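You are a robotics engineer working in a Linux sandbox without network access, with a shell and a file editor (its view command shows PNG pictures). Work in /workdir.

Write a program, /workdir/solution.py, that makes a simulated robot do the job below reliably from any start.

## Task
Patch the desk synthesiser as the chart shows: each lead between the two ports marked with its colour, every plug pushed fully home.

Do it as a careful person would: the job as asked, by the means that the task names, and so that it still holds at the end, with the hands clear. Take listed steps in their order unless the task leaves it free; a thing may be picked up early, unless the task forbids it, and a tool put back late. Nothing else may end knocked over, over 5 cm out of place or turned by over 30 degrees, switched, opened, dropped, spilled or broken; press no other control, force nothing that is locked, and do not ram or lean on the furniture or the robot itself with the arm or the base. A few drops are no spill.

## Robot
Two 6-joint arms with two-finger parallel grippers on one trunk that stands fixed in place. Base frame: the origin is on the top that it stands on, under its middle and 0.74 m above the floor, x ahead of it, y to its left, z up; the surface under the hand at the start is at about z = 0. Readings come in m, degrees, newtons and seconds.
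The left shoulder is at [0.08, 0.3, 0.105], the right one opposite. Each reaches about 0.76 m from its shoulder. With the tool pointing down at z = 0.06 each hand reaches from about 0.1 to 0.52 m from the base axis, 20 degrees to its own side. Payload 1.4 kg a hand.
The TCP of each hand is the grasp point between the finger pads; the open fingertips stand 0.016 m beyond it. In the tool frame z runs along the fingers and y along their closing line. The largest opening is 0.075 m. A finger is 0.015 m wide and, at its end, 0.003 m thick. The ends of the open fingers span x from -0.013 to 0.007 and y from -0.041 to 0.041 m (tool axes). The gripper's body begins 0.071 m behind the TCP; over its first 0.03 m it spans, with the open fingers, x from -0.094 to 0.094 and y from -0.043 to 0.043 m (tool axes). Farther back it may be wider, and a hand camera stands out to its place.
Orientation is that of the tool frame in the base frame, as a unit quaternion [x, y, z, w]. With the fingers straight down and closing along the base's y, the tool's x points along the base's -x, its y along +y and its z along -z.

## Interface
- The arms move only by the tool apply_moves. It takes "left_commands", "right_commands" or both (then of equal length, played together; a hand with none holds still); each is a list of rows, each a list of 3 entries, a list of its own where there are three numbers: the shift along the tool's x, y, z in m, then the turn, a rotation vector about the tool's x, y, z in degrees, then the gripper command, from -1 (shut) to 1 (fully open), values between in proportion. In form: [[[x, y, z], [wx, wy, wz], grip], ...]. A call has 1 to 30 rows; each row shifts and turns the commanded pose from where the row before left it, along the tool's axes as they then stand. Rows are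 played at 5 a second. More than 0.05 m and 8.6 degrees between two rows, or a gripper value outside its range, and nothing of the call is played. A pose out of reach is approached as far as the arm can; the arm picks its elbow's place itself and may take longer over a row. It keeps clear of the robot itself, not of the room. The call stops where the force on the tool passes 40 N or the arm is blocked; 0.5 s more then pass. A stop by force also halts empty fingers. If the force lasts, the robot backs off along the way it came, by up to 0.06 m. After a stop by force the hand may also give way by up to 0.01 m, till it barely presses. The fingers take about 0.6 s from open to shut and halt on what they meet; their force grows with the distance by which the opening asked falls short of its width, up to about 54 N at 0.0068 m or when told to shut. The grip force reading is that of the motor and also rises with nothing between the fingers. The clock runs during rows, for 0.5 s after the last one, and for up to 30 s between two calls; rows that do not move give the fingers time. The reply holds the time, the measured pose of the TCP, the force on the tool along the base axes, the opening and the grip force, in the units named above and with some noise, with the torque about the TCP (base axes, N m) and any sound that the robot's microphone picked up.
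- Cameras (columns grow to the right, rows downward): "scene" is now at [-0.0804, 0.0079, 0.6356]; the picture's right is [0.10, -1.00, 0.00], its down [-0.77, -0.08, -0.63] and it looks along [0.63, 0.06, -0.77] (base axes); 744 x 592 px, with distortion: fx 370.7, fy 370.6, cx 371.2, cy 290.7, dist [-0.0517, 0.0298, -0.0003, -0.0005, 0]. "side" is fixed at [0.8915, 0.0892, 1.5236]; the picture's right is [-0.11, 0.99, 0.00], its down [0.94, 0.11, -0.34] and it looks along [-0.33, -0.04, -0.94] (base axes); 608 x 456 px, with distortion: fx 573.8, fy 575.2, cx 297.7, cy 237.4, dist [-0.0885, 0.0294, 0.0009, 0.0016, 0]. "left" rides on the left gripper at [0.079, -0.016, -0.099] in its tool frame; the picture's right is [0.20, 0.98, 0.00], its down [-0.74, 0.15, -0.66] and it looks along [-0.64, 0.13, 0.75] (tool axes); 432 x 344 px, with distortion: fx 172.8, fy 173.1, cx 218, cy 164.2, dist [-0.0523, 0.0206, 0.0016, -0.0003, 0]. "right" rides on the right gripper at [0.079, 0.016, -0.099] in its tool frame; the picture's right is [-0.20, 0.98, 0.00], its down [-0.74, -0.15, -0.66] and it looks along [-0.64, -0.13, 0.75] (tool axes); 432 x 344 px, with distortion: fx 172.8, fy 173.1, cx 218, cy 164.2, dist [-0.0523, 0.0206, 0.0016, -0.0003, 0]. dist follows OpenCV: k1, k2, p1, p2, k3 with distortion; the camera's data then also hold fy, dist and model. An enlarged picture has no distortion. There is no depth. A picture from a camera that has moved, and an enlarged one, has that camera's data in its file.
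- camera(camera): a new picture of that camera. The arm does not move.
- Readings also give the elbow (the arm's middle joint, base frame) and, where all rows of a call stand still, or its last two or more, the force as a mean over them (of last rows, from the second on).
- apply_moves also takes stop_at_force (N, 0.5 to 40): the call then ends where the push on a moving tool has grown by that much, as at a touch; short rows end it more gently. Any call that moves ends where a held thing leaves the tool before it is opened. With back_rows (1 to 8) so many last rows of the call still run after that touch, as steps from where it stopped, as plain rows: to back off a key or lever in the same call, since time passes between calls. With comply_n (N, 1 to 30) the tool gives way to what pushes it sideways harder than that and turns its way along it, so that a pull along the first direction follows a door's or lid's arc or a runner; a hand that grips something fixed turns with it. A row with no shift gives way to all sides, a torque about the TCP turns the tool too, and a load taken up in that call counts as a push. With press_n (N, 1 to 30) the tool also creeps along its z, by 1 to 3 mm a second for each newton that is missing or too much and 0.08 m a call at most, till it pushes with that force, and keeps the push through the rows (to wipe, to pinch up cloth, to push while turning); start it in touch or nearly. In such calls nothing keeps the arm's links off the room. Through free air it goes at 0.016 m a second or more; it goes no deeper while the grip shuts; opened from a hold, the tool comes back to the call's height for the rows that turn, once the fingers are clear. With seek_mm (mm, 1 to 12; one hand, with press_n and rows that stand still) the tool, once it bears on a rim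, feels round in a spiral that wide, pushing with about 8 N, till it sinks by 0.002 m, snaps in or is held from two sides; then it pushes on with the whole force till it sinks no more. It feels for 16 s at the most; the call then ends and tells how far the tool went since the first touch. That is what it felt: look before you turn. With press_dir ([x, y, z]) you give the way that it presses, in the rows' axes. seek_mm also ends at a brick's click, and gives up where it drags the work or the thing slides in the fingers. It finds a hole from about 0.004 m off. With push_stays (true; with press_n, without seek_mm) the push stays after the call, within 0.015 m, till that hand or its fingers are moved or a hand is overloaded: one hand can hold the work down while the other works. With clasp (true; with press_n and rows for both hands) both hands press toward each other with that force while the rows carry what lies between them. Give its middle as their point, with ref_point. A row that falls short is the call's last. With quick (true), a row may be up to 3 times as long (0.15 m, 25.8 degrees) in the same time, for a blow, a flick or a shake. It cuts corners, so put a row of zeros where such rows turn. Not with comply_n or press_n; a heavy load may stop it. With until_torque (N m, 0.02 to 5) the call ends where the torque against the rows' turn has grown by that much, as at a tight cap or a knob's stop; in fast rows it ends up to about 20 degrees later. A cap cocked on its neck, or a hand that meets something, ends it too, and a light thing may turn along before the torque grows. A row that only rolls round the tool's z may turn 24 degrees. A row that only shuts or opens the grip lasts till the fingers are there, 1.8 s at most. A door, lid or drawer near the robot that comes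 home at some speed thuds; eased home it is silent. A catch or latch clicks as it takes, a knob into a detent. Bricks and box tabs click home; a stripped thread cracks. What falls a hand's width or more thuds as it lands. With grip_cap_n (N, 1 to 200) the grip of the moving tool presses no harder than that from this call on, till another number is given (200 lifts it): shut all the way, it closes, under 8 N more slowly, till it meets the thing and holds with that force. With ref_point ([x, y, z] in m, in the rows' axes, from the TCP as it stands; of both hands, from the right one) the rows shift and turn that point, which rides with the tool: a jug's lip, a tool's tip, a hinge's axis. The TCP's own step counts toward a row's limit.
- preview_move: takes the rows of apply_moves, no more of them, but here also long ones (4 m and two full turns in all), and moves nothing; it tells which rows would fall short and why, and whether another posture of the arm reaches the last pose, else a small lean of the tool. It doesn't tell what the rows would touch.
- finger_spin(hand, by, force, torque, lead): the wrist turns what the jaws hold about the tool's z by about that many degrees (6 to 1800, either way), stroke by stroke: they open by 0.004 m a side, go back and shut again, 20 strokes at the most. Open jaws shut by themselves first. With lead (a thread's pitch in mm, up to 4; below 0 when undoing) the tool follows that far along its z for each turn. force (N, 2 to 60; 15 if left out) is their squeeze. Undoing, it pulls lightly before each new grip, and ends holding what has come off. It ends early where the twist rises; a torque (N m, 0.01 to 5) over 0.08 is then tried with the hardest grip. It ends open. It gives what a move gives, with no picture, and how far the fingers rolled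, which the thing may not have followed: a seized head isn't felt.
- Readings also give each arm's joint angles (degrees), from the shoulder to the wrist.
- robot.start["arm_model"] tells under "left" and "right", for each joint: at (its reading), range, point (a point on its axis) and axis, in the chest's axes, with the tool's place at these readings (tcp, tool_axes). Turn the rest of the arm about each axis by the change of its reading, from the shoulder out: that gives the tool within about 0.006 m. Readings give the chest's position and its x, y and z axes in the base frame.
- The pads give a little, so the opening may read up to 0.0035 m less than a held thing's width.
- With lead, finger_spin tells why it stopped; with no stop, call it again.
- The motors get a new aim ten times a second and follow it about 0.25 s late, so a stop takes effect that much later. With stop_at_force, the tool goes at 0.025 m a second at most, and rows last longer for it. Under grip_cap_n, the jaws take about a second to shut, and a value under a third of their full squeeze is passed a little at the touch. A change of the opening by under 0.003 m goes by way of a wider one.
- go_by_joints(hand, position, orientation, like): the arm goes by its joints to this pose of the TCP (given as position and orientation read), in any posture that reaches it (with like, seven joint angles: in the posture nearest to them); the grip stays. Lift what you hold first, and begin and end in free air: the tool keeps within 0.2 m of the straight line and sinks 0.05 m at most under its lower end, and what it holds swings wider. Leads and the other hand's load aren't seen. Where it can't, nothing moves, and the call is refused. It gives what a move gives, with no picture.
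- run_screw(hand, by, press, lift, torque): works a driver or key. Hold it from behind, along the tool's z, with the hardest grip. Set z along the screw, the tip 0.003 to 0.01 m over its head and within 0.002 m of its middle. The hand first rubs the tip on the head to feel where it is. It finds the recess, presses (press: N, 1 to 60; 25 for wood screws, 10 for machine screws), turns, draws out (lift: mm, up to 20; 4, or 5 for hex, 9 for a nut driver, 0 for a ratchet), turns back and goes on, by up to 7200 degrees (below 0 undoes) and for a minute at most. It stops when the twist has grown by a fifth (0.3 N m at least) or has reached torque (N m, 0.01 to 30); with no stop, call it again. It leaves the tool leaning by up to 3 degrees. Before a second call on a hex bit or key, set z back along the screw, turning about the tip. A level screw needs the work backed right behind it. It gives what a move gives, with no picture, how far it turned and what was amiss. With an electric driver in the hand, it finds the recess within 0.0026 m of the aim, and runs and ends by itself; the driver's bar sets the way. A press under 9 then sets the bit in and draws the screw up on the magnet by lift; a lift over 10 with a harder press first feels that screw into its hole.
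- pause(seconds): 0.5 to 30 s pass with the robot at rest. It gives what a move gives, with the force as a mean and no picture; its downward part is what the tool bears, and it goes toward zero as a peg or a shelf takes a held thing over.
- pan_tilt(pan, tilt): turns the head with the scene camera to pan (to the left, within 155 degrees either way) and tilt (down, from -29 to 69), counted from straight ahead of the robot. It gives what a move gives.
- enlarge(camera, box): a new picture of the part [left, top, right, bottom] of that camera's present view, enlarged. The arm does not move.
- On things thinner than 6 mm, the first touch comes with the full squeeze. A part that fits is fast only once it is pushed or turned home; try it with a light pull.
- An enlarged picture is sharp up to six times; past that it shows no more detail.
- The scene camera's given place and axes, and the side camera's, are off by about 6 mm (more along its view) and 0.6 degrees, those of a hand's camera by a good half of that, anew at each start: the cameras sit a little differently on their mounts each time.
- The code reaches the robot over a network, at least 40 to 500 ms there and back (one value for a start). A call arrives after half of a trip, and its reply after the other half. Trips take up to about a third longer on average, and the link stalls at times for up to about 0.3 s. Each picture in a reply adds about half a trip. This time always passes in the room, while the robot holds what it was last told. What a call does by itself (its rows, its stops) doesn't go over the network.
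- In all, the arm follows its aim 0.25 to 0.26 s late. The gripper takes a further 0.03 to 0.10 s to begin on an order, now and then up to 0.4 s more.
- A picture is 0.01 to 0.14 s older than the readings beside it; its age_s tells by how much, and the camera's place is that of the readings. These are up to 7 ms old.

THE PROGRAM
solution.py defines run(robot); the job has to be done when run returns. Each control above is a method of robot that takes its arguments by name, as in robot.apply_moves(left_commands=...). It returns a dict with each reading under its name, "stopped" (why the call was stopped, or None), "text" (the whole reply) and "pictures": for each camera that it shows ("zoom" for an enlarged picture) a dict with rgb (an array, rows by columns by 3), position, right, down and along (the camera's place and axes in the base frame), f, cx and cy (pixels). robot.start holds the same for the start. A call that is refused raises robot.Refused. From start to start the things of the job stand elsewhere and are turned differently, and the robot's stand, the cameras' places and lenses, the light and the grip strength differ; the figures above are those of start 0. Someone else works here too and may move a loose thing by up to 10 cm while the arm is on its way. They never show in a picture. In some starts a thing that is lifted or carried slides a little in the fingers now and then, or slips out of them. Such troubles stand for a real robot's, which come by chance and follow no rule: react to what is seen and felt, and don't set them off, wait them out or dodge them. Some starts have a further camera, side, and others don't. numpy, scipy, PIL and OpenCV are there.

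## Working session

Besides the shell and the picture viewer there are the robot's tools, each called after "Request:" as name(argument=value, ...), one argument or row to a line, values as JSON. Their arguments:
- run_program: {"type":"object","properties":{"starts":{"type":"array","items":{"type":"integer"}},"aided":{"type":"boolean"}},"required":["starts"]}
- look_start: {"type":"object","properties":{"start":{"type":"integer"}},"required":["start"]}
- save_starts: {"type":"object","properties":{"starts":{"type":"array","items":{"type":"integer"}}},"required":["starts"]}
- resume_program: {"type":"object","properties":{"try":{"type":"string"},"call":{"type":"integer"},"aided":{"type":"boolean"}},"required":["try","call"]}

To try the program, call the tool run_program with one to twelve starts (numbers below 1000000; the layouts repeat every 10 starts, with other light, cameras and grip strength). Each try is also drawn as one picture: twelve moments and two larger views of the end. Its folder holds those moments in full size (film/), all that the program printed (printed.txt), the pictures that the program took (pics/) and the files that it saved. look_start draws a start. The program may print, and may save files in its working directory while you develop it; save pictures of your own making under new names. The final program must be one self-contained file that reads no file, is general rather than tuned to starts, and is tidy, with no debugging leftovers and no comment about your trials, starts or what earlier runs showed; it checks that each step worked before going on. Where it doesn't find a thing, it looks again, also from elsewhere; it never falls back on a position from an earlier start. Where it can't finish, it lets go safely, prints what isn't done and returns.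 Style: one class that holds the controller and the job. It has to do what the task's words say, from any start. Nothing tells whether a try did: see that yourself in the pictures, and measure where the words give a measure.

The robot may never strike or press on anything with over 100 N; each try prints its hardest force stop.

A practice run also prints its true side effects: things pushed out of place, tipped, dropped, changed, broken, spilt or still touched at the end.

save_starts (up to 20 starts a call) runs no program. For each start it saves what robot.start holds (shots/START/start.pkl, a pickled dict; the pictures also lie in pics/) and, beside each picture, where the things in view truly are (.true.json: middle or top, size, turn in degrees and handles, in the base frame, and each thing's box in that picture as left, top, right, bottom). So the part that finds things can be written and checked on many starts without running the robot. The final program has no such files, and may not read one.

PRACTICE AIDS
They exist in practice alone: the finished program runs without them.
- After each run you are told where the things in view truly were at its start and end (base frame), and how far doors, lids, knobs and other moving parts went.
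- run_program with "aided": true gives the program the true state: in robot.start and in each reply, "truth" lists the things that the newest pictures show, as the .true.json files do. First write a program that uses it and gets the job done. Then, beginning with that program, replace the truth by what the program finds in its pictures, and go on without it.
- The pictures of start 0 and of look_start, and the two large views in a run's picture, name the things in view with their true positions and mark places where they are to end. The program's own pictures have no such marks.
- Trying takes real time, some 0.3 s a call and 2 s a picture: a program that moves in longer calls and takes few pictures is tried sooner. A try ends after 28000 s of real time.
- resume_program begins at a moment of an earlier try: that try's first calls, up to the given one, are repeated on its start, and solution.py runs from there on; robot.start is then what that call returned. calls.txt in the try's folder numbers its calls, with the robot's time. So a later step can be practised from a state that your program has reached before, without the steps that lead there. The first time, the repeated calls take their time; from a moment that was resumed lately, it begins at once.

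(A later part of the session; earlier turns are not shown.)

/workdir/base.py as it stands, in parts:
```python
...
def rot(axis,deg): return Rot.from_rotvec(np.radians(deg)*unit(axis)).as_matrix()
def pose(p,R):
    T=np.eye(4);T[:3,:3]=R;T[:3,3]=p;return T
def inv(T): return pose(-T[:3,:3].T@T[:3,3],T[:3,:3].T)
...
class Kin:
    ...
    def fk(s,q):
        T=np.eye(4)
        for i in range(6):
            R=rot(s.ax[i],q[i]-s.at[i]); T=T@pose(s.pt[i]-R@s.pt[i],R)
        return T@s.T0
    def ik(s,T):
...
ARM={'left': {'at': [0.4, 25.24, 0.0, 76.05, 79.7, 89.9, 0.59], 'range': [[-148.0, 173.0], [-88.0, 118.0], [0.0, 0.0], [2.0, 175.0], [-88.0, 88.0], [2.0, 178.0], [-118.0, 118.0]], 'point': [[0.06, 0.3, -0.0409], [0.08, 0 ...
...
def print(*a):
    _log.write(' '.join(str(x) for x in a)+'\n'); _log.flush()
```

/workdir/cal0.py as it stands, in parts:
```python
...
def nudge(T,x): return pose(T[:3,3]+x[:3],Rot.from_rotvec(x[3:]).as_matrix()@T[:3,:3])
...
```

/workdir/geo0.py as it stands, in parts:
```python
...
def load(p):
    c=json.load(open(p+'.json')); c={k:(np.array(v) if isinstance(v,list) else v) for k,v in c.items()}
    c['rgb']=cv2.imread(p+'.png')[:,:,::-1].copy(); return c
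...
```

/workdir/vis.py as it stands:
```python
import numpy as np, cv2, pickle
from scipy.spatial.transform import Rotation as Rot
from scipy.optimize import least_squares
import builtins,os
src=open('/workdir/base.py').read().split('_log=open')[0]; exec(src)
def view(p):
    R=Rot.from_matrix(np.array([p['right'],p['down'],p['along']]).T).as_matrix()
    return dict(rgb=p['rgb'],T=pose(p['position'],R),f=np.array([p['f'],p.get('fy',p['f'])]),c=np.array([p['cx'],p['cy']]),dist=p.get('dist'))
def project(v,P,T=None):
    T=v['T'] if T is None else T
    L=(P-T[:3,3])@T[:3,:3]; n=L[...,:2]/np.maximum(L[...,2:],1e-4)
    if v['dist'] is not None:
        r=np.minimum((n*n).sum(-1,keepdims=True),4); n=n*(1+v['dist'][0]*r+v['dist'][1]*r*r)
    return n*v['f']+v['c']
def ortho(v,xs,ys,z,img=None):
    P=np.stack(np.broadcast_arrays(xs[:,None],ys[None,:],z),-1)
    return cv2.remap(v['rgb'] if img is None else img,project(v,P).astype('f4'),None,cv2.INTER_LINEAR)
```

```bash
cd /workdir; cat > cal1.py <<'EOF'
from cal0 import *
KIN={h:Kin(ARM[h],np.array([0,0,.105])) for h in ARM}
def chain(K,q):
    T=np.eye(4);P=[];A=[]
    for i in range(6):
        P.append(T[:3,:3]@K.pt[i]+T[:3,3]);A.append(T[:3,:3]@K.ax[i])
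        R=rot(K.ax[i],q[i]-K.at[i]); T=T@pose(K.pt[i]-R@K.pt[i],R)
    return np.array(P),np.array(A),T@K.T0
def grav(K,q):
    P,A,T=chain(K,q)
    ms=[(1,1.4,(P[1]+P[2])/2),(2,1.0,(P[2]+P[3])/2),(3,0.47,(P[3]+P[4])/2),(4,0.4,P[5]),(5,0.7,(T@[-0.035,0,-0.09,1])[:3])]
    return np.array([sum(A[j]@np.cross(c-P[j],[0,0,-9.8*m]) for k,m,c in ms if k>=j) for j in range(6)])
def d6(A,B): return np.r_[1000*(A[:3,3]-B[:3,3]),np.degrees(Rot.from_matrix(A[:3,:3]@B[:3,:3].T).as_rotvec())]
if __name__=='__main__':
 for st in (2,3,7):
  O=pickle.load(open(f'tmp/cal{st}.pkl','rb'))
  for h in ('right','left'):
    K=KIN[h]; S=[]
    for hh,m,T0,T1,*_ in O:
        if hh!=h: continue
        q=K.ik(m[2]); qc=K.ik(m[1]); M=inv(m[2])@T0
        S.append((q,qc-q,grav(K,q),T1@inv(M)))
    def res(x):
        r=[]
        for q,dq,g,Tt in S:
            qq=q+x[:6]+x[12:18]*g+x[18:24]*-np.tanh(dq/0.05)+x[30:36]*np.tanh(g/0.03)
            r.append(d6(nudge(K.fk(qq),np.r_[x[24:27]/1000,np.radians(x[27:30])])@nudge(np.eye(4),np.r_[x[6:9]/1000,np.radians(x[9:12])]),Tt)*[1,1,1,5,5,5])
        return np.array(r)
    print(st,h,len(S),'raw',np.sqrt((res(np.zeros(36))**2).mean(0)).round(1)/[1,1,1,5,5,5])
    for name,sig in (('off',[3]*6+[3]*3+[.4]*3+[1e-5]*24),('all',[3]*6+[3]*3+[.4]*3+[0.3]*6+[.2]*6+[3]*3+[.3]*3+[.2]*6)):
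        r=least_squares(lambda x:np.r_[res(x*sig).ravel()/0.3,x],np.zeros(36),loss='soft_l1',max_nfev=12); x=r.x*sig
        print('  ',name,(np.median(abs(res(x)),0)*1.48/[1,1,1,5,5,5]).round(2),'off',x[:6].round(1),'mount',x[6:12].round(1))
    print('      sag',x[12:18].round(2),'bl',x[18:24].round(2),'base',x[24:30].round(1),'gb',x[30:].round(2))
EOF
python3 cal1.py; python3 - <<'EOF'
import sys; sys.path.insert(0,'/workdir')
from cal1 import *
im=np.full((900,1800,3),255,'u1')
for row,(st,h) in enumerate(((2,'right'),(3,'left'),(7,'right'))):
    M=[m for m in pickle.load(open(f'/workdir/runs/007_start{st}/data.pkl','rb'))['moves'] if m[0]==h]
    K=KIN[h]
    for a,b in zip(M,M[1:]):
        qa,qb,qc=K.ik(a[2]),K.ik(b[2]),K.ik(b[1])
        for j in range(6):
            o=np.array([150+300*j,150+300*row]); x=np.clip((qc-qa)[j],-3.5,3.5); y=(qc-qb)[j]
            cv2.circle(im,tuple((o+[x*40,-y*100]).astype(int)),2,{'small0':(255,0,0),'small1':(0,0,255)}.get(b[6],(0,160,0)),-1)
            cv2.line(im,tuple(o-[140,0]),tuple(o+[140,0]),0);cv2.line(im,tuple(o-[0,100]),tuple(o+[0,100]),0)
cv2.imwrite('/workdir/tmp/m.png',im)
EOF
```

```text
2 right 37 raw [1.4  5.4  4.1  1.2  2.16 0.3 ]
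   off [0.76 1.71 0.64 0.12 0.1  0.2 ] off [-1.2  1.3 -1.3  1.9 -2.3 -0.5] mount [ 2.7 -1.3  0.2  0.2  0.3  0. ]
   all [0.57 1.06 0.43 0.18 0.07 0.14] off [-1.2  0.6 -0.5  1.4 -2.2 -0.4] mount [ 1.6 -1.3 -0.2  0.1  0.2  0. ]
      sag [ 0.    0.03 -0.01  0.01 -0.02  0.  ] bl [0.06 0.04 0.   0.   0.02 0.  ] base [ 0.9 -0.   0.4 -0.   0.   0. ] gb [ 0.    0.   -0.    0.01 -0.01  0.  ]
2 left 38 raw [2.   2.2  4.4  0.88 1.66 0.4 ]
   off [0.6  1.44 0.54 0.07 0.08 0.2 ] off [-0.9  0.7 -0.2  1.  -1.5 -0.1] mount [-2.2 -1.6  2.4 -0.2 -0.1  0. ]
   all [0.28 0.45 0.23 0.07 0.05 0.07] off [-0.7 -0.3 -0.1  0.9 -1.5  0.2] mount [-1.8 -1.3  2.3 -0.2 -0.1  0. ]
      sag [-0.    0.04  0.1   0.07 -0.04 -0.  ] bl [0.14 0.04 0.01 0.01 0.01 0.06] base [ 3.4  0.6 -1.   0.1 -0.2 -0. ] gb [ 0.   -0.   -0.    0.   -0.01 -0.02]
3 right 38 raw [2.3  6.   3.9  0.1  1.14 0.14]
   off [0.81 1.35 1.44 0.14 0.07 0.22] off [ 0.1 -1.2  1.8 -1.6  0.4 -0.2] mount [-5.4 -0.6  6.   0.1 -0.   0. ]
   all [0.28 0.25 0.31 0.06 0.04 0.03] off [-0.  -0.8  0.1 -0.8  0.1 -0.4] mount [-5.7 -1.   3.6  0.1 -0.1  0. ]
      sag [-0.    0.06  0.04  0.04  0.   -0.  ] bl [0.15 0.03 0.03 0.02 0.03 0.02] base [-3.   1.  -2.2 -0.  -0.2 -0.2] gb [ 0.   -0.    0.   -0.    0.   -0.01]
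3 left 29 raw [ 2.3  15.5   4.7   0.76  3.24  1.42]
   off [0.4  1.84 0.66 0.06 0.08 0.25] off [-0.6  2.3 -2.   2.5 -0.1  1. ] mount [ 3.3  3.6 -8.2 -0.2 -0.1 -0. ]
   all [1.38 0.74 0.38 0.06 0.11 0.11] off [-0.9  1.7 -1.3  2.7 -0.2  0.7] mount [ 5.5  3.9 -2.2 -0.2 -0.2 -0.1]
      sag [-0.   -0.06  0.05  0.04  0.    0.  ] bl [0.24 0.04 0.04 0.03 0.02 0.07] base [ 4.2 -0.6  2.1  0.1  0.1 -0.1] gb [ 0.    0.01 -0.01  0.01 -0.    0.  ]
7 right 38 raw [5.3  5.1  1.3  0.76 2.14 2.48]
   off [0.79 1.55 0.47 0.11 0.09 0.18] off [-0.2  0.5 -0.3  1.1  0.9  2.4] mount [-2.   3.3 -5.  -0.  -0.1  0. ]
   all [0.2  0.3  0.21 0.06 0.06 0.05] off [ 0.  -0.1 -1.   1.4  0.5  2.9] mount [-2.3  2.6 -5.7  0.  -0.1  0. ]
      sag [-0.    0.04  0.09  0.14  0.23 -0.  ] bl [ 0.14  0.03  0.02 -0.    0.02  0.03] base [ 2.6 -1.4 -2.9 -0.3 -0.5  0.1] gb [-0.   -0.   -0.    0.01  0.04 -0.04]
7 left 24 raw [ 2.6  15.9   6.7   2.78  1.74  0.4 ]
   off [0.8  1.46 1.3  0.09 0.11 0.22] off [ 0.3  2.6 -3.1  3.2  2.3 -0.2] mount [ 0.8 -2.6 -1.7  0.1 -0.1  0. ]
   all [0.54 0.64 0.29 0.04 0.06 0.06] off [ 0.1 -0.1 -0.6  2.6  1.9 -0.2] mount [ 1.3 -2.  -1.5  0.1 -0.1  0. ]
      sag [ 0.    0.04  0.05  0.4  -0.04 -0.  ] bl [0.15 0.06 0.   0.02 0.03 0.05] base [10.  -3.6 -1.8  0.3 -0.3  0.1] gb [ 0.   -0.   -0.    0.01  0.01 -0.01]
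```

View /workdir/tmp/m.png

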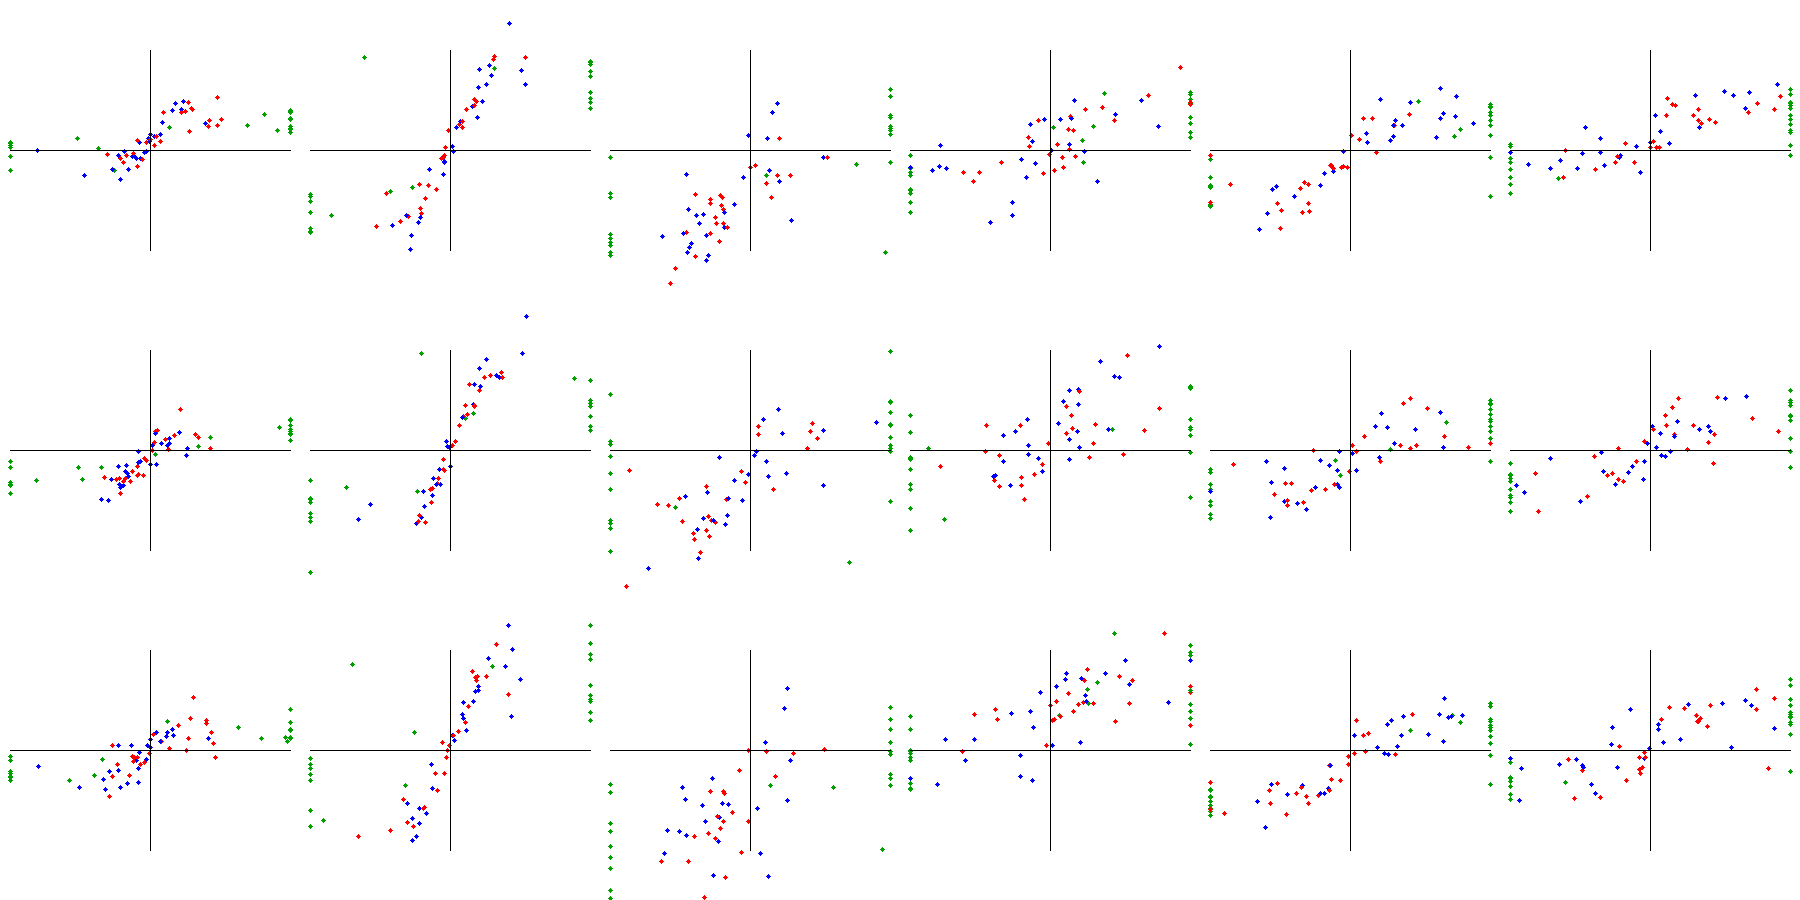

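```bash
cd /workdir && ls && cat base.py && cat cal0.py && cat vis.py
```

```text
base.py
cal0.py
cal1.py
e1.py
e2.py
e3.py
e4.py
e5.py
geo0.py
geo1.py
pics
runs
shots
solution.py
start0
tmp
tools.py
vis.py
import numpy as np, cv2, pickle
from scipy.spatial.transform import Rotation as Rot
np.set_printoptions(precision=4,suppress=True,linewidth=170)
UP=np.array([0,0,1.])
def unit(v):
    v=np.asarray(v,float); return v/np.linalg.norm(v)
def rot(axis,deg): return Rot.from_rotvec(np.radians(deg)*unit(axis)).as_matrix()
def pose(p,R):
    T=np.eye(4);T[:3,:3]=R;T[:3,3]=p;return T
def inv(T): return pose(-T[:3,:3].T@T[:3,3],T[:3,:3].T)
def aim(yaw,lean):
    """tool down, -x toward yaw, fingers leaning toward yaw by lean"""
    return rot(UP,yaw)@rot([0,1,0],180-lean)
class Kin:
    def __init__(s,m,chest):
        k=[0,1,3,4,5,6]
        s.at=np.array(m['at'])[k]; s.rng=np.array(m['range'])[k]
        s.pt=np.array(m['point'])[k]+chest; s.ax=np.array([unit(a) for a in np.array(m['axis'])[k]])
        s.T0=pose(np.array(m['tcp'])+chest,Rot.from_matrix(np.array(m['tool_axes']).T).as_matrix())
        s.sg=np.sign(s.ax[0][2])
    def fk(s,q):
        T=np.eye(4)
        for i in range(6):
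            R=rot(s.ax[i],q[i]-s.at[i]); T=T@pose(s.pt[i]-R@s.pt[i],R)
        return T@s.T0
    def ik(s,T):
        R=T[:3,:3]; W=T[:3,3]+R@[-0.044,0,-0.1663]-[s.pt[0][0],s.pt[0][1],s.pt[1][2]]
        a=np.arctan2(W[1],W[0]); out=np.array([np.cos(a),np.sin(a),0]); side=np.array([-out[1],out[0],0])
        z=R[:,2]; q5=np.arcsin(np.clip(z@side,-1,1)); pitch=np.arctan2(z@out,z[2])%(2*np.pi)
        x0=out*np.cos(pitch)-UP*np.sin(pitch); y0=np.cross(z,x0)
        q6=np.arctan2(R[:,0]@y0,R[:,0]@x0)
        r=W@out-0.02-0.0739*np.sin(pitch); h=W[2]-0.0739*np.cos(pitch)
        A,B=0.2641,0.2522
        c=(r*r+h*h-A*A-B*B)/(2*A*B)
        if abs(c)>1: return None
        e=np.arccos(c); q2=np.arctan2(r,h)-np.arctan2(B*np.sin(e),A+B*c); q3=e+np.radians(13.76)
        q=np.degrees([s.sg*a,q2,q3,pitch-q2-q3,-s.sg*q5,s.sg*q6]); q[4]+=90
        return q
    def margin(s,T):
        q=s.ik(T)
        if q is None: return -99
        return min((q-s.rng[:,0]).min(),(s.rng[:,1]-q).min(),q[2]-13.76-8)
class Base:
    def __init__(s,robot):
        s.r=robot; s.last=robot.start
        am=robot.start.get('arm_model') or ARM
        s.kin={h:Kin(am[h],np.array([0,0,0.105])) for h in('left','right')}
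        s.cmd={h:s.read(h) for h in('left','right')}
        s.grip={h:1.0 if s.last[h+'_gripper_width']>0.06 else -1 for h in('left','right')}
        s.n=0
    def read(s,h): return pose(s.last[h+'_position'],Rot.from_quat(s.last[h+'_orientation']).as_matrix())
    def q(s,h): return np.array(s.last[h+'_joint angles'])[[0,1,3,4,5,6]]
    def rows(s,A,B,step,turn,g):
        rv=Rot.from_matrix(A[:3,:3].T@B[:3,:3]).as_rotvec()
        n=int(max(1,np.ceil(np.linalg.norm(B[:3,3]-A[:3,3])/step),np.ceil(np.degrees(np.linalg.norm(rv))/turn)))
        out=[]
        for i in range(n):
            R=A[:3,:3]@Rot.from_rotvec(rv*i/n).as_matrix()
            out.append([(R.T@(B[:3,3]-A[:3,3])/n).tolist(),np.degrees(rv/n).tolist(),float(g)])
        return out
    def move(s,h,Ts,step=0.03,turn=7,grip=None,hold=0,tag='',**kw):
        if not isinstance(Ts,list): Ts=[Ts]
        if grip is not None: s.grip[h]=grip
        rows=[];A=s.cmd[h]
        for T in Ts: rows+=s.rows(A,T,step,turn,s.grip[h]);A=T
        rows+=[[[0,0,0],[0,0,0],float(s.grip[h])]]*hold
        for i in range(0,len(rows),30):
            s.last=s.r.apply_moves(**{h+'_commands':rows[i:i+30]},**kw)
            if s.last['stopped']: break
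        s.cmd[h]=A
        s.show(h,tag)
        if s.last['stopped']: s.cmd[h]=s.read(h)
    def show(s,h,tag=''):
        T=s.read(h);A=s.cmd[h]
        extra=[l for l in s.last['text'].split('\n') if not l.startswith(('left_','right_','chest','head','time')) and 'allow a turn' not in l]
        print(f"{s.last['time']:.1f}",tag,h,'p',T[:3,3],'err',np.round(1000*(T[:3,3]-A[:3,3]),1),np.round(np.degrees(Rot.from_matrix(T[:3,:3]@A[:3,:3].T).as_rotvec()),1),'F',s.last[h+'_ft_force'],'w',s.last[h+'_gripper_width'],s.last[h+'_grasp_force'],'q',s.q(h),s.last['stopped'] or '',extra or '')
    def zoom_at(s,cam,P,half,pic=None):
        c=pic or s.cams[cam]
        d=np.array(P)-c['position']; z=d@c['along']; u=c['cx']+c['f']*(d@c['right'])/z; v=c['cy']+c['f']*(d@c['down'])/z
        H,W=c['rgb'].shape[:2]; w=min(c['f']*half/z,W/2); hh=w*H/W
        u=np.clip(u,w,W-w);v=np.clip(v,hh,H-hh)
        r=s.r.enlarge(camera=cam,box=[int(u-w),int(v-hh),int(u+w),int(v+hh)])
        s.truth=r.get('truth')
        return r['pictures']['zoom']
    def tr(s,name):
        t=[(x['centre'],x.get('tilt'),x.get('yaw')) for x in s.last.get('truth',[]) if x['name']==name+' patch plug']
        print('   truth',name,t); return t
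ARM={'left': {'at': [0.4, 25.24, 0.0, 76.05, 79.7, 89.9, 0.59], 'range': [[-148.0, 173.0], [-88.0, 118.0], [0.0, 0.0], [2.0, 175.0], [-88.0, 88.0], [2.0, 178.0], [-118.0, 118.0]], 'point': [[0.06, 0.3, -0.0409], [0.08, 0.2998, 0.0], [0.08, 0.2998, 0.0], [0.1926, 0.299, 0.2388], [0.4446, 0.2973, 0.2497], [0.4828, 0.297, 0.1751], [0.4427, 0.2972, 0.1404]], 'axis': [[0.0, 0.0, -1.0], [0.007, 1.0, 0.0], [0.0, 0.0, 0.0], [0.007, 1.0, 0.0], [0.007, 1.0, 0.0], [0.9998, -0.007, -0.0171], [0.0172, 0.0016, 0.9999]], 'slides': [False, False, False, False, False, False, False], 'tcp': [0.3965, 0.2969, 0.0102], 'tool_axes': [[-0.9998, -0.0033, 0.0172], [-0.0033, 1.0, -0.0015], [-0.0172, -0.0016, -0.9999]]}, 'right': {'at': [0.47, 26.27, 0.0, 73.45, 81.89, 89.63, 0.49], 'range': [[-148.0, 173.0], [-88.0, 118.0], [0.0, 0.0], [2.0, 175.0], [-88.0, 88.0], [2.0, 178.0], [-118.0, 118.0]], 'point': [[0.06, -0.3, -0.0409], [0.08, -0.2998, 0.0], [0.08, -0.2998, 0.0], [0.1969, -0.2989, 0.2368], [0.4485, -0.2968, 0.2545], [0.4859, -0.2965, 0.1795], [0.4454, -0.2966, 0.1453]], 'axis': [[0.0, 0.0, 1.0], [-0.0082, 1.0, 0.0], [0.0, 0.0, 0.0], [-0.0082, 1.0, 0.0], [-0.0082, 1.0, 0.0], [-0.9996, -0.0082, 0.0282], [-0.0282, 0.0063, -0.9996]], 'slides': [False, False, False, False, False, False, False], 'tcp': [0.3977, -0.2958, 0.0156], 'tool_axes': [[-0.9996, 0.0004, 0.0282], [0.0006, 1.0, 0.0063], [-0.0282, 0.0063, -0.9996]]}}
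_log=open('log.txt','w')
def print(*a):
    _log.write(' '.join(str(x) for x in a)+'\n'); _log.flush()
from vis import *
C0=np.array([0.452,0.02,0.055])
PORTS=np.array([[0.048*(r-1),0.058*(c-2),0] for c in range(5) for r in range(3)])+C0
def ink(im,k):
    g=cv2.cvtColor(im,cv2.COLOR_RGB2GRAY).astype('f4')
    bg=cv2.morphologyEx(g,cv2.MORPH_CLOSE,np.ones((k,k)))
    return (bg-g)/(bg+20)
def peak(m):
    _,s,_,(u,v)=cv2.minMaxLoc(m)
    if not(0<u<m.shape[1]-1 and 0<v<m.shape[0]-1): return 0,None
    f=lambda a,b,c:0.5*(a-c)/min(a-2*b+c,-1e-9)
    return s,np.array([v+f(*m[v-1:v+2,u]),u+f(*m[v,u-1:u+2])])
def nudge(T,x): return pose(T[:3,3]+x[:3],Rot.from_rotvec(x[3:]).as_matrix()@T[:3,:3])
def rings(v,reach,res=0.0004):
    g=np.arange(-27,28)*res; r=np.hypot(g[:,None],g)*1000
    t=(np.clip((3.8-r)/0.6+.5,0,1)*0.8+0.6*np.exp(-((r-8.1)/0.6)**2)).astype('f4')
    n=int(reach/res); G=np.arange(-27-n,28+n)*res; P=[];U=[]
    for p in PORTS:
        o=ortho(v,p[0]+G,p[1]+G,p[2])
        s,d=peak(cv2.matchTemplate(ink(o,27),t,cv2.TM_CCOEFF_NORMED))
        if s>0.6: P.append(p);U.append(project(v,p+np.append((d-n)*res,0)))
    return np.array(P),np.array(U)
def pnp(v,P,U):
    r=least_squares(lambda x:np.r_[(project(v,P,nudge(v['T'],x))-U).ravel(),x*1e-1],np.zeros(6),loss='soft_l1',f_scale=0.5)
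    v['T']=nudge(v['T'],r.x); return np.sqrt(np.mean(r.fun[:-6]**2))
if __name__=='__main__':
  for st in (2,3,7):
    D=pickle.load(open(f'runs/007_start{st}/data.pkl','rb'))
    for p in D['scene']:
        v=view(p);T0=v['T']
        for reach in (0.02,0.003): P,U=rings(v,reach); e=pnp(v,P,U)
        print('scene',len(P),round(e,2),(v['T'][:3,3]-T0[:3,3]).round(4),np.degrees(Rot.from_matrix(v['T'][:3,:3]@T0[:3,:3].T).as_rotvec()).round(2))
    out=[]
    for h,p,i in D['views']:
        v=view(p);T0=v['T']
        try:
            for reach in (0.02,0.01,0.003): P,U=rings(v,reach); e=pnp(v,P,U)
        except Exception: continue
        if len(P)<5 or e>0.6: continue
        m=D['moves'][i]; Tt=v['T']@inv(T0)@m[2]
        out.append((h,m,T0,v['T'],P,U,v['f'],v['c']))
        if st==2 and h=='right': print(m[6],len(P),round(e,2),m[3],(1000*(Tt[:3,3]-m[2][:3,3])).round(1),np.degrees(Rot.from_matrix(Tt[:3,:3]@m[2][:3,:3].T).as_rotvec()).round(1))
    pickle.dump(out,open(f'tmp/cal{st}.pkl','wb'))
import numpy as np, cv2, pickle
from scipy.spatial.transform import Rotation as Rot
from scipy.optimize import least_squares
import builtins,os
src=open('/workdir/base.py').read().split('_log=open')[0]; exec(src)
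def view(p):
    R=Rot.from_matrix(np.array([p['right'],p['down'],p['along']]).T).as_matrix()
    return dict(rgb=p['rgb'],T=pose(p['position'],R),f=np.array([p['f'],p.get('fy',p['f'])]),c=np.array([p['cx'],p['cy']]),dist=p.get('dist'))
def project(v,P,T=None):
    T=v['T'] if T is None else T
    L=(P-T[:3,3])@T[:3,:3]; n=L[...,:2]/np.maximum(L[...,2:],1e-4)
    if v['dist'] is not None:
        r=np.minimum((n*n).sum(-1,keepdims=True),4); n=n*(1+v['dist'][0]*r+v['dist'][1]*r*r)
    return n*v['f']+v['c']
def ortho(v,xs,ys,z,img=None):
    P=np.stack(np.broadcast_arrays(xs[:,None],ys[None,:],z),-1)
    return cv2.remap(v['rgb'] if img is None else img,project(v,P).astype('f4'),None,cv2.INTER_LINEAR)
```

```bash
cd /workdir && cat cal1.py && cat e4.py && cat e5.py && ls runs runs/006* runs/006*/pics | head -80
```

```text
from cal0 import *
KIN={h:Kin(ARM[h],np.array([0,0,.105])) for h in ARM}
def chain(K,q):
    T=np.eye(4);P=[];A=[]
    for i in range(6):
        P.append(T[:3,:3]@K.pt[i]+T[:3,3]);A.append(T[:3,:3]@K.ax[i])
        R=rot(K.ax[i],q[i]-K.at[i]); T=T@pose(K.pt[i]-R@K.pt[i],R)
    return np.array(P),np.array(A),T@K.T0
def grav(K,q):
    P,A,T=chain(K,q)
    ms=[(1,1.4,(P[1]+P[2])/2),(2,1.0,(P[2]+P[3])/2),(3,0.47,(P[3]+P[4])/2),(4,0.4,P[5]),(5,0.7,(T@[-0.035,0,-0.09,1])[:3])]
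    return np.array([sum(A[j]@np.cross(c-P[j],[0,0,-9.8*m]) for k,m,c in ms if k>=j) for j in range(6)])
def d6(A,B): return np.r_[1000*(A[:3,3]-B[:3,3]),np.degrees(Rot.from_matrix(A[:3,:3]@B[:3,:3].T).as_rotvec())]
if __name__=='__main__':
 for st in (2,3,7):
  O=pickle.load(open(f'tmp/cal{st}.pkl','rb'))
  for h in ('right','left'):
    K=KIN[h]; S=[]
    for hh,m,T0,T1,*_ in O:
        if hh!=h: continue
        q=K.ik(m[2]); qc=K.ik(m[1]); M=inv(m[2])@T0
        S.append((q,qc-q,grav(K,q),T1@inv(M)))
    def res(x):
        r=[]
        for q,dq,g,Tt in S:
            qq=q+x[:6]+x[12:18]*g+x[18:24]*-np.tanh(dq/0.05)+x[30:36]*np.tanh(g/0.03)
            r.append(d6(nudge(K.fk(qq),np.r_[x[24:27]/1000,np.radians(x[27:30])])@nudge(np.eye(4),np.r_[x[6:9]/1000,np.radians(x[9:12])]),Tt)*[1,1,1,5,5,5])
        return np.array(r)
    print(st,h,len(S),'raw',np.sqrt((res(np.zeros(36))**2).mean(0)).round(1)/[1,1,1,5,5,5])
    for name,sig in (('off',[3]*6+[3]*3+[.4]*3+[1e-5]*24),('all',[3]*6+[3]*3+[.4]*3+[0.3]*6+[.2]*6+[3]*3+[.3]*3+[.2]*6)):
        r=least_squares(lambda x:np.r_[res(x*sig).ravel()/0.3,x],np.zeros(36),loss='soft_l1',max_nfev=12); x=r.x*sig
        print('  ',name,(np.median(abs(res(x)),0)*1.48/[1,1,1,5,5,5]).round(2),'off',x[:6].round(1),'mount',x[6:12].round(1))
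    print('      sag',x[12:18].round(2),'bl',x[18:24].round(2),'base',x[24:30].round(1),'gb',x[30:].round(2))
def run(robot):
    b=Base(robot); b.cams=dict(robot.start['pictures'])
    h='right'
    var={5.6:0,2.6:1,-1.8:2,-4.0:3}[robot.start['head pan, tilt'][0]]
    def rep():
        T=b.read(h)
        t=[x for x in b.last.get('truth',[]) if x['name']=='yellow patch plug']
        x=min(t,key=lambda x:np.linalg.norm(x['centre']-T[:3,3]))
        print('     local',np.round(1000*(inv(T)@np.append(x['centre'],1))[:3],1),'lean',round(np.degrees(np.arccos(-T[2,2])),1),[(y['centre'],y['tilt']) for y in t])
        return np.array(x['centre'])
    if var==3:
        b.move('right',pose([0.47,-0.03,0.25],aim(75,60)),grip=-0.6)
        b.move('left',pose([0.47,0.06,0.25],aim(-75,60)),grip=-0.6)
        for y in (0.04,0.025,0.015,0.008,0.003,-0.002):
            b.move('left',pose([0.47,y,0.25],aim(-75,60)),step=0.005)
        b.zoom_at('scene',[0.47,0,0.25],0.06)
        b.zoom_at('side',[0.15,0.27,0.2],0.2);b.zoom_at('scene',[0.12,0.27,0.2],0.2)
        return
    R=aim(-90,-36)
    G=np.array([0.422,-0.209,0.016]); loc=np.array([-0.002,0,0.011])
    P=G-R@loc
    b.move(h,pose(P+[0,0,0.05],R),grip=0.0,tag='hover')
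    b.move(h,pose(P-[0,0,0.004],R),step=0.01,tag='down')
    b.move(h,b.cmd[h],grip=-1,tag='shut'); rep()
    b.zoom_at('scene',G,0.06)
    b.move(h,pose(P+[0,0,0.07],R),tag='lift');rep()
    R=aim(75,[57,51,54][var]); H=np.array([0.503,0.02,0.055])
    b.move(h,[pose([0.42,-0.2,0.13],aim(0,20)),pose([0.45,-0.15,0.13],R),pose(H+[0,0,0.07],R)],tag='over')
    for i in range(3):
        c=rep(); T=b.cmd[h].copy(); T[:3,3]+=H+[0,0,0.034+0.008]-c; b.move(h,T,tag='adj')
    rep()
    robot.enlarge(camera='right',box=[140,50,300,180]); robot.camera(camera='right'); b.zoom_at('scene',H,0.06)
    T=b.cmd[h].copy()
    if var==0:
        for i in range(9):
            T=T.copy(); T[2,3]-=0.005; b.move(h,T,step=0.003,tag='dn'); rep()
    else:
        T[2,3]-=0.006; b.move(h,T); rep()
        b.move(h,T,hold=3,press_n=20,seek_mm=6,press_dir=(R.T@-UP).tolist(),tag='seek'); rep()
        b.cmd[h]=b.read(h)
    robot.enlarge(camera='right',box=[140,50,300,180]); b.zoom_at('scene',H,0.06)
    b.move(h,b.cmd[h],grip=-0.2,tag='open'); rep()
    T=b.cmd[h].copy(); T[:3,3]-=0.06*R[:,2]; b.move(h,T,tag='back'); rep()
    b.zoom_at('scene',H+[0,-0.1,0],0.2)
def run(robot):
    b=Base(robot); b.cams=dict(robot.start['pictures'])
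    rng=np.random.default_rng(1)
    D={'scene':[b.zoom_at('scene',[0.43,0.02,0.055],0.17),b.zoom_at('scene',[0.45,0.02,0.055],0.13),b.zoom_at('scene',[0.45,0.02,0.055],0.35)],'views':[],'moves':[]}
    def mv(h,T,**k):
        b.move(h,T,**k); D['moves'].append((h,b.cmd[h].copy(),b.read(h),b.q(h),b.last[h+'_ft_force'],b.last[h+'_moment'],k.get('tag'),b.last['time']))
    for h,sg in (('right',-1),('left',1)):
        K=b.kin[h]; home=b.cmd[h].copy(); n=0
        while n<22:
            T=pose([rng.uniform(0.4,0.56),0.02+sg*rng.uniform(0.0,0.2),rng.uniform(0.13,0.24)],aim(-sg*rng.uniform(-100,100),rng.uniform(-35,50))@rot([1,0,0],rng.uniform(-30,30)))
            if K.margin(T)<8: continue
            q=K.ik(T)
            if q[0]>24: continue
            c=T[:3,:3]@[0.079,-sg*0.016,-0.099]+T[:3,3]; v=T[:3,:3]@unit([-0.45,sg*0.1,0.89])
            if v@unit(np.array([0.45,0.02,0.055])-c)<np.cos(np.radians(22)): continue
            q0=K.ik(b.cmd[h]); m=int(abs(q-q0).max()/6)+1
            mv(h,[K.fk(q0+(q-q0)*(i+1)/m) for i in range(m)],turn=8.5,step=0.049,tag='view'); n+=1
            p=robot.enlarge(camera=h,box=[98,30,338,221])['pictures']['zoom']
            D['views'].append((h,p,len(D['moves'])-1))
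        T0=pose([0.48,0.02+sg*0.06,0.14],aim(-sg*70,40))
        mv(h,T0,tag='base'); q0=K.ik(T0)
        for i in range(50):
            q=q0+rng.normal(size=6)*[0.6,0.8,0.8,1.2,1.2,1.2]
            mv(h,K.fk(q),tag='small%d'%(i%2),hold=2*(i%2))
            if i<16:
                p=robot.enlarge(camera=h,box=[128,20,308,163])['pictures']['zoom']
                D['views'].append((h,p,len(D['moves'])-1))
        mv(h,[pose([0.42,sg*0.25,0.14],aim(0,20)),home],tag='home')
    pickle.dump(D,open('data.pkl','wb'))
runs:
002_start0
003_start0
004_start0
005_start0
005_start2
006_start0
006_start2
006_start3
006_start4
007_start2
007_start3
007_start7

runs/006_start0:
calls.txt
film
film.png
log.txt
pics
printed.txt
solution.py

runs/006_start0/pics:
000_left.json
000_left.png
000_right.json
000_right.png
000_scene.json
000_scene.png
000_side.json
000_side.png
005_zoom.json
005_zoom.png
013_zoom.json
013_zoom.png
014_right.json
014_right.png
016_zoom.json
016_zoom.png
028_zoom.json
028_zoom.png
029_zoom.json
029_zoom.png
032_zoom.json
032_zoom.png

runs/006_start2:
calls.txt
film
film.png
log.txt
pics
printed.txt
solution.py

runs/006_start2/pics:
000_left.json
000_left.png
000_right.json
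000_right.png
000_scene.json
000_scene.png
000_side.json
000_side.png
005_zoom.json
005_zoom.png
013_zoom.json
013_zoom.png
014_right.json
014_right.png
015_zoom.json
015_zoom.png
020_zoom.json
020_zoom.png
021_zoom.json
021_zoom.png
024_zoom.json
024_zoom.png
```

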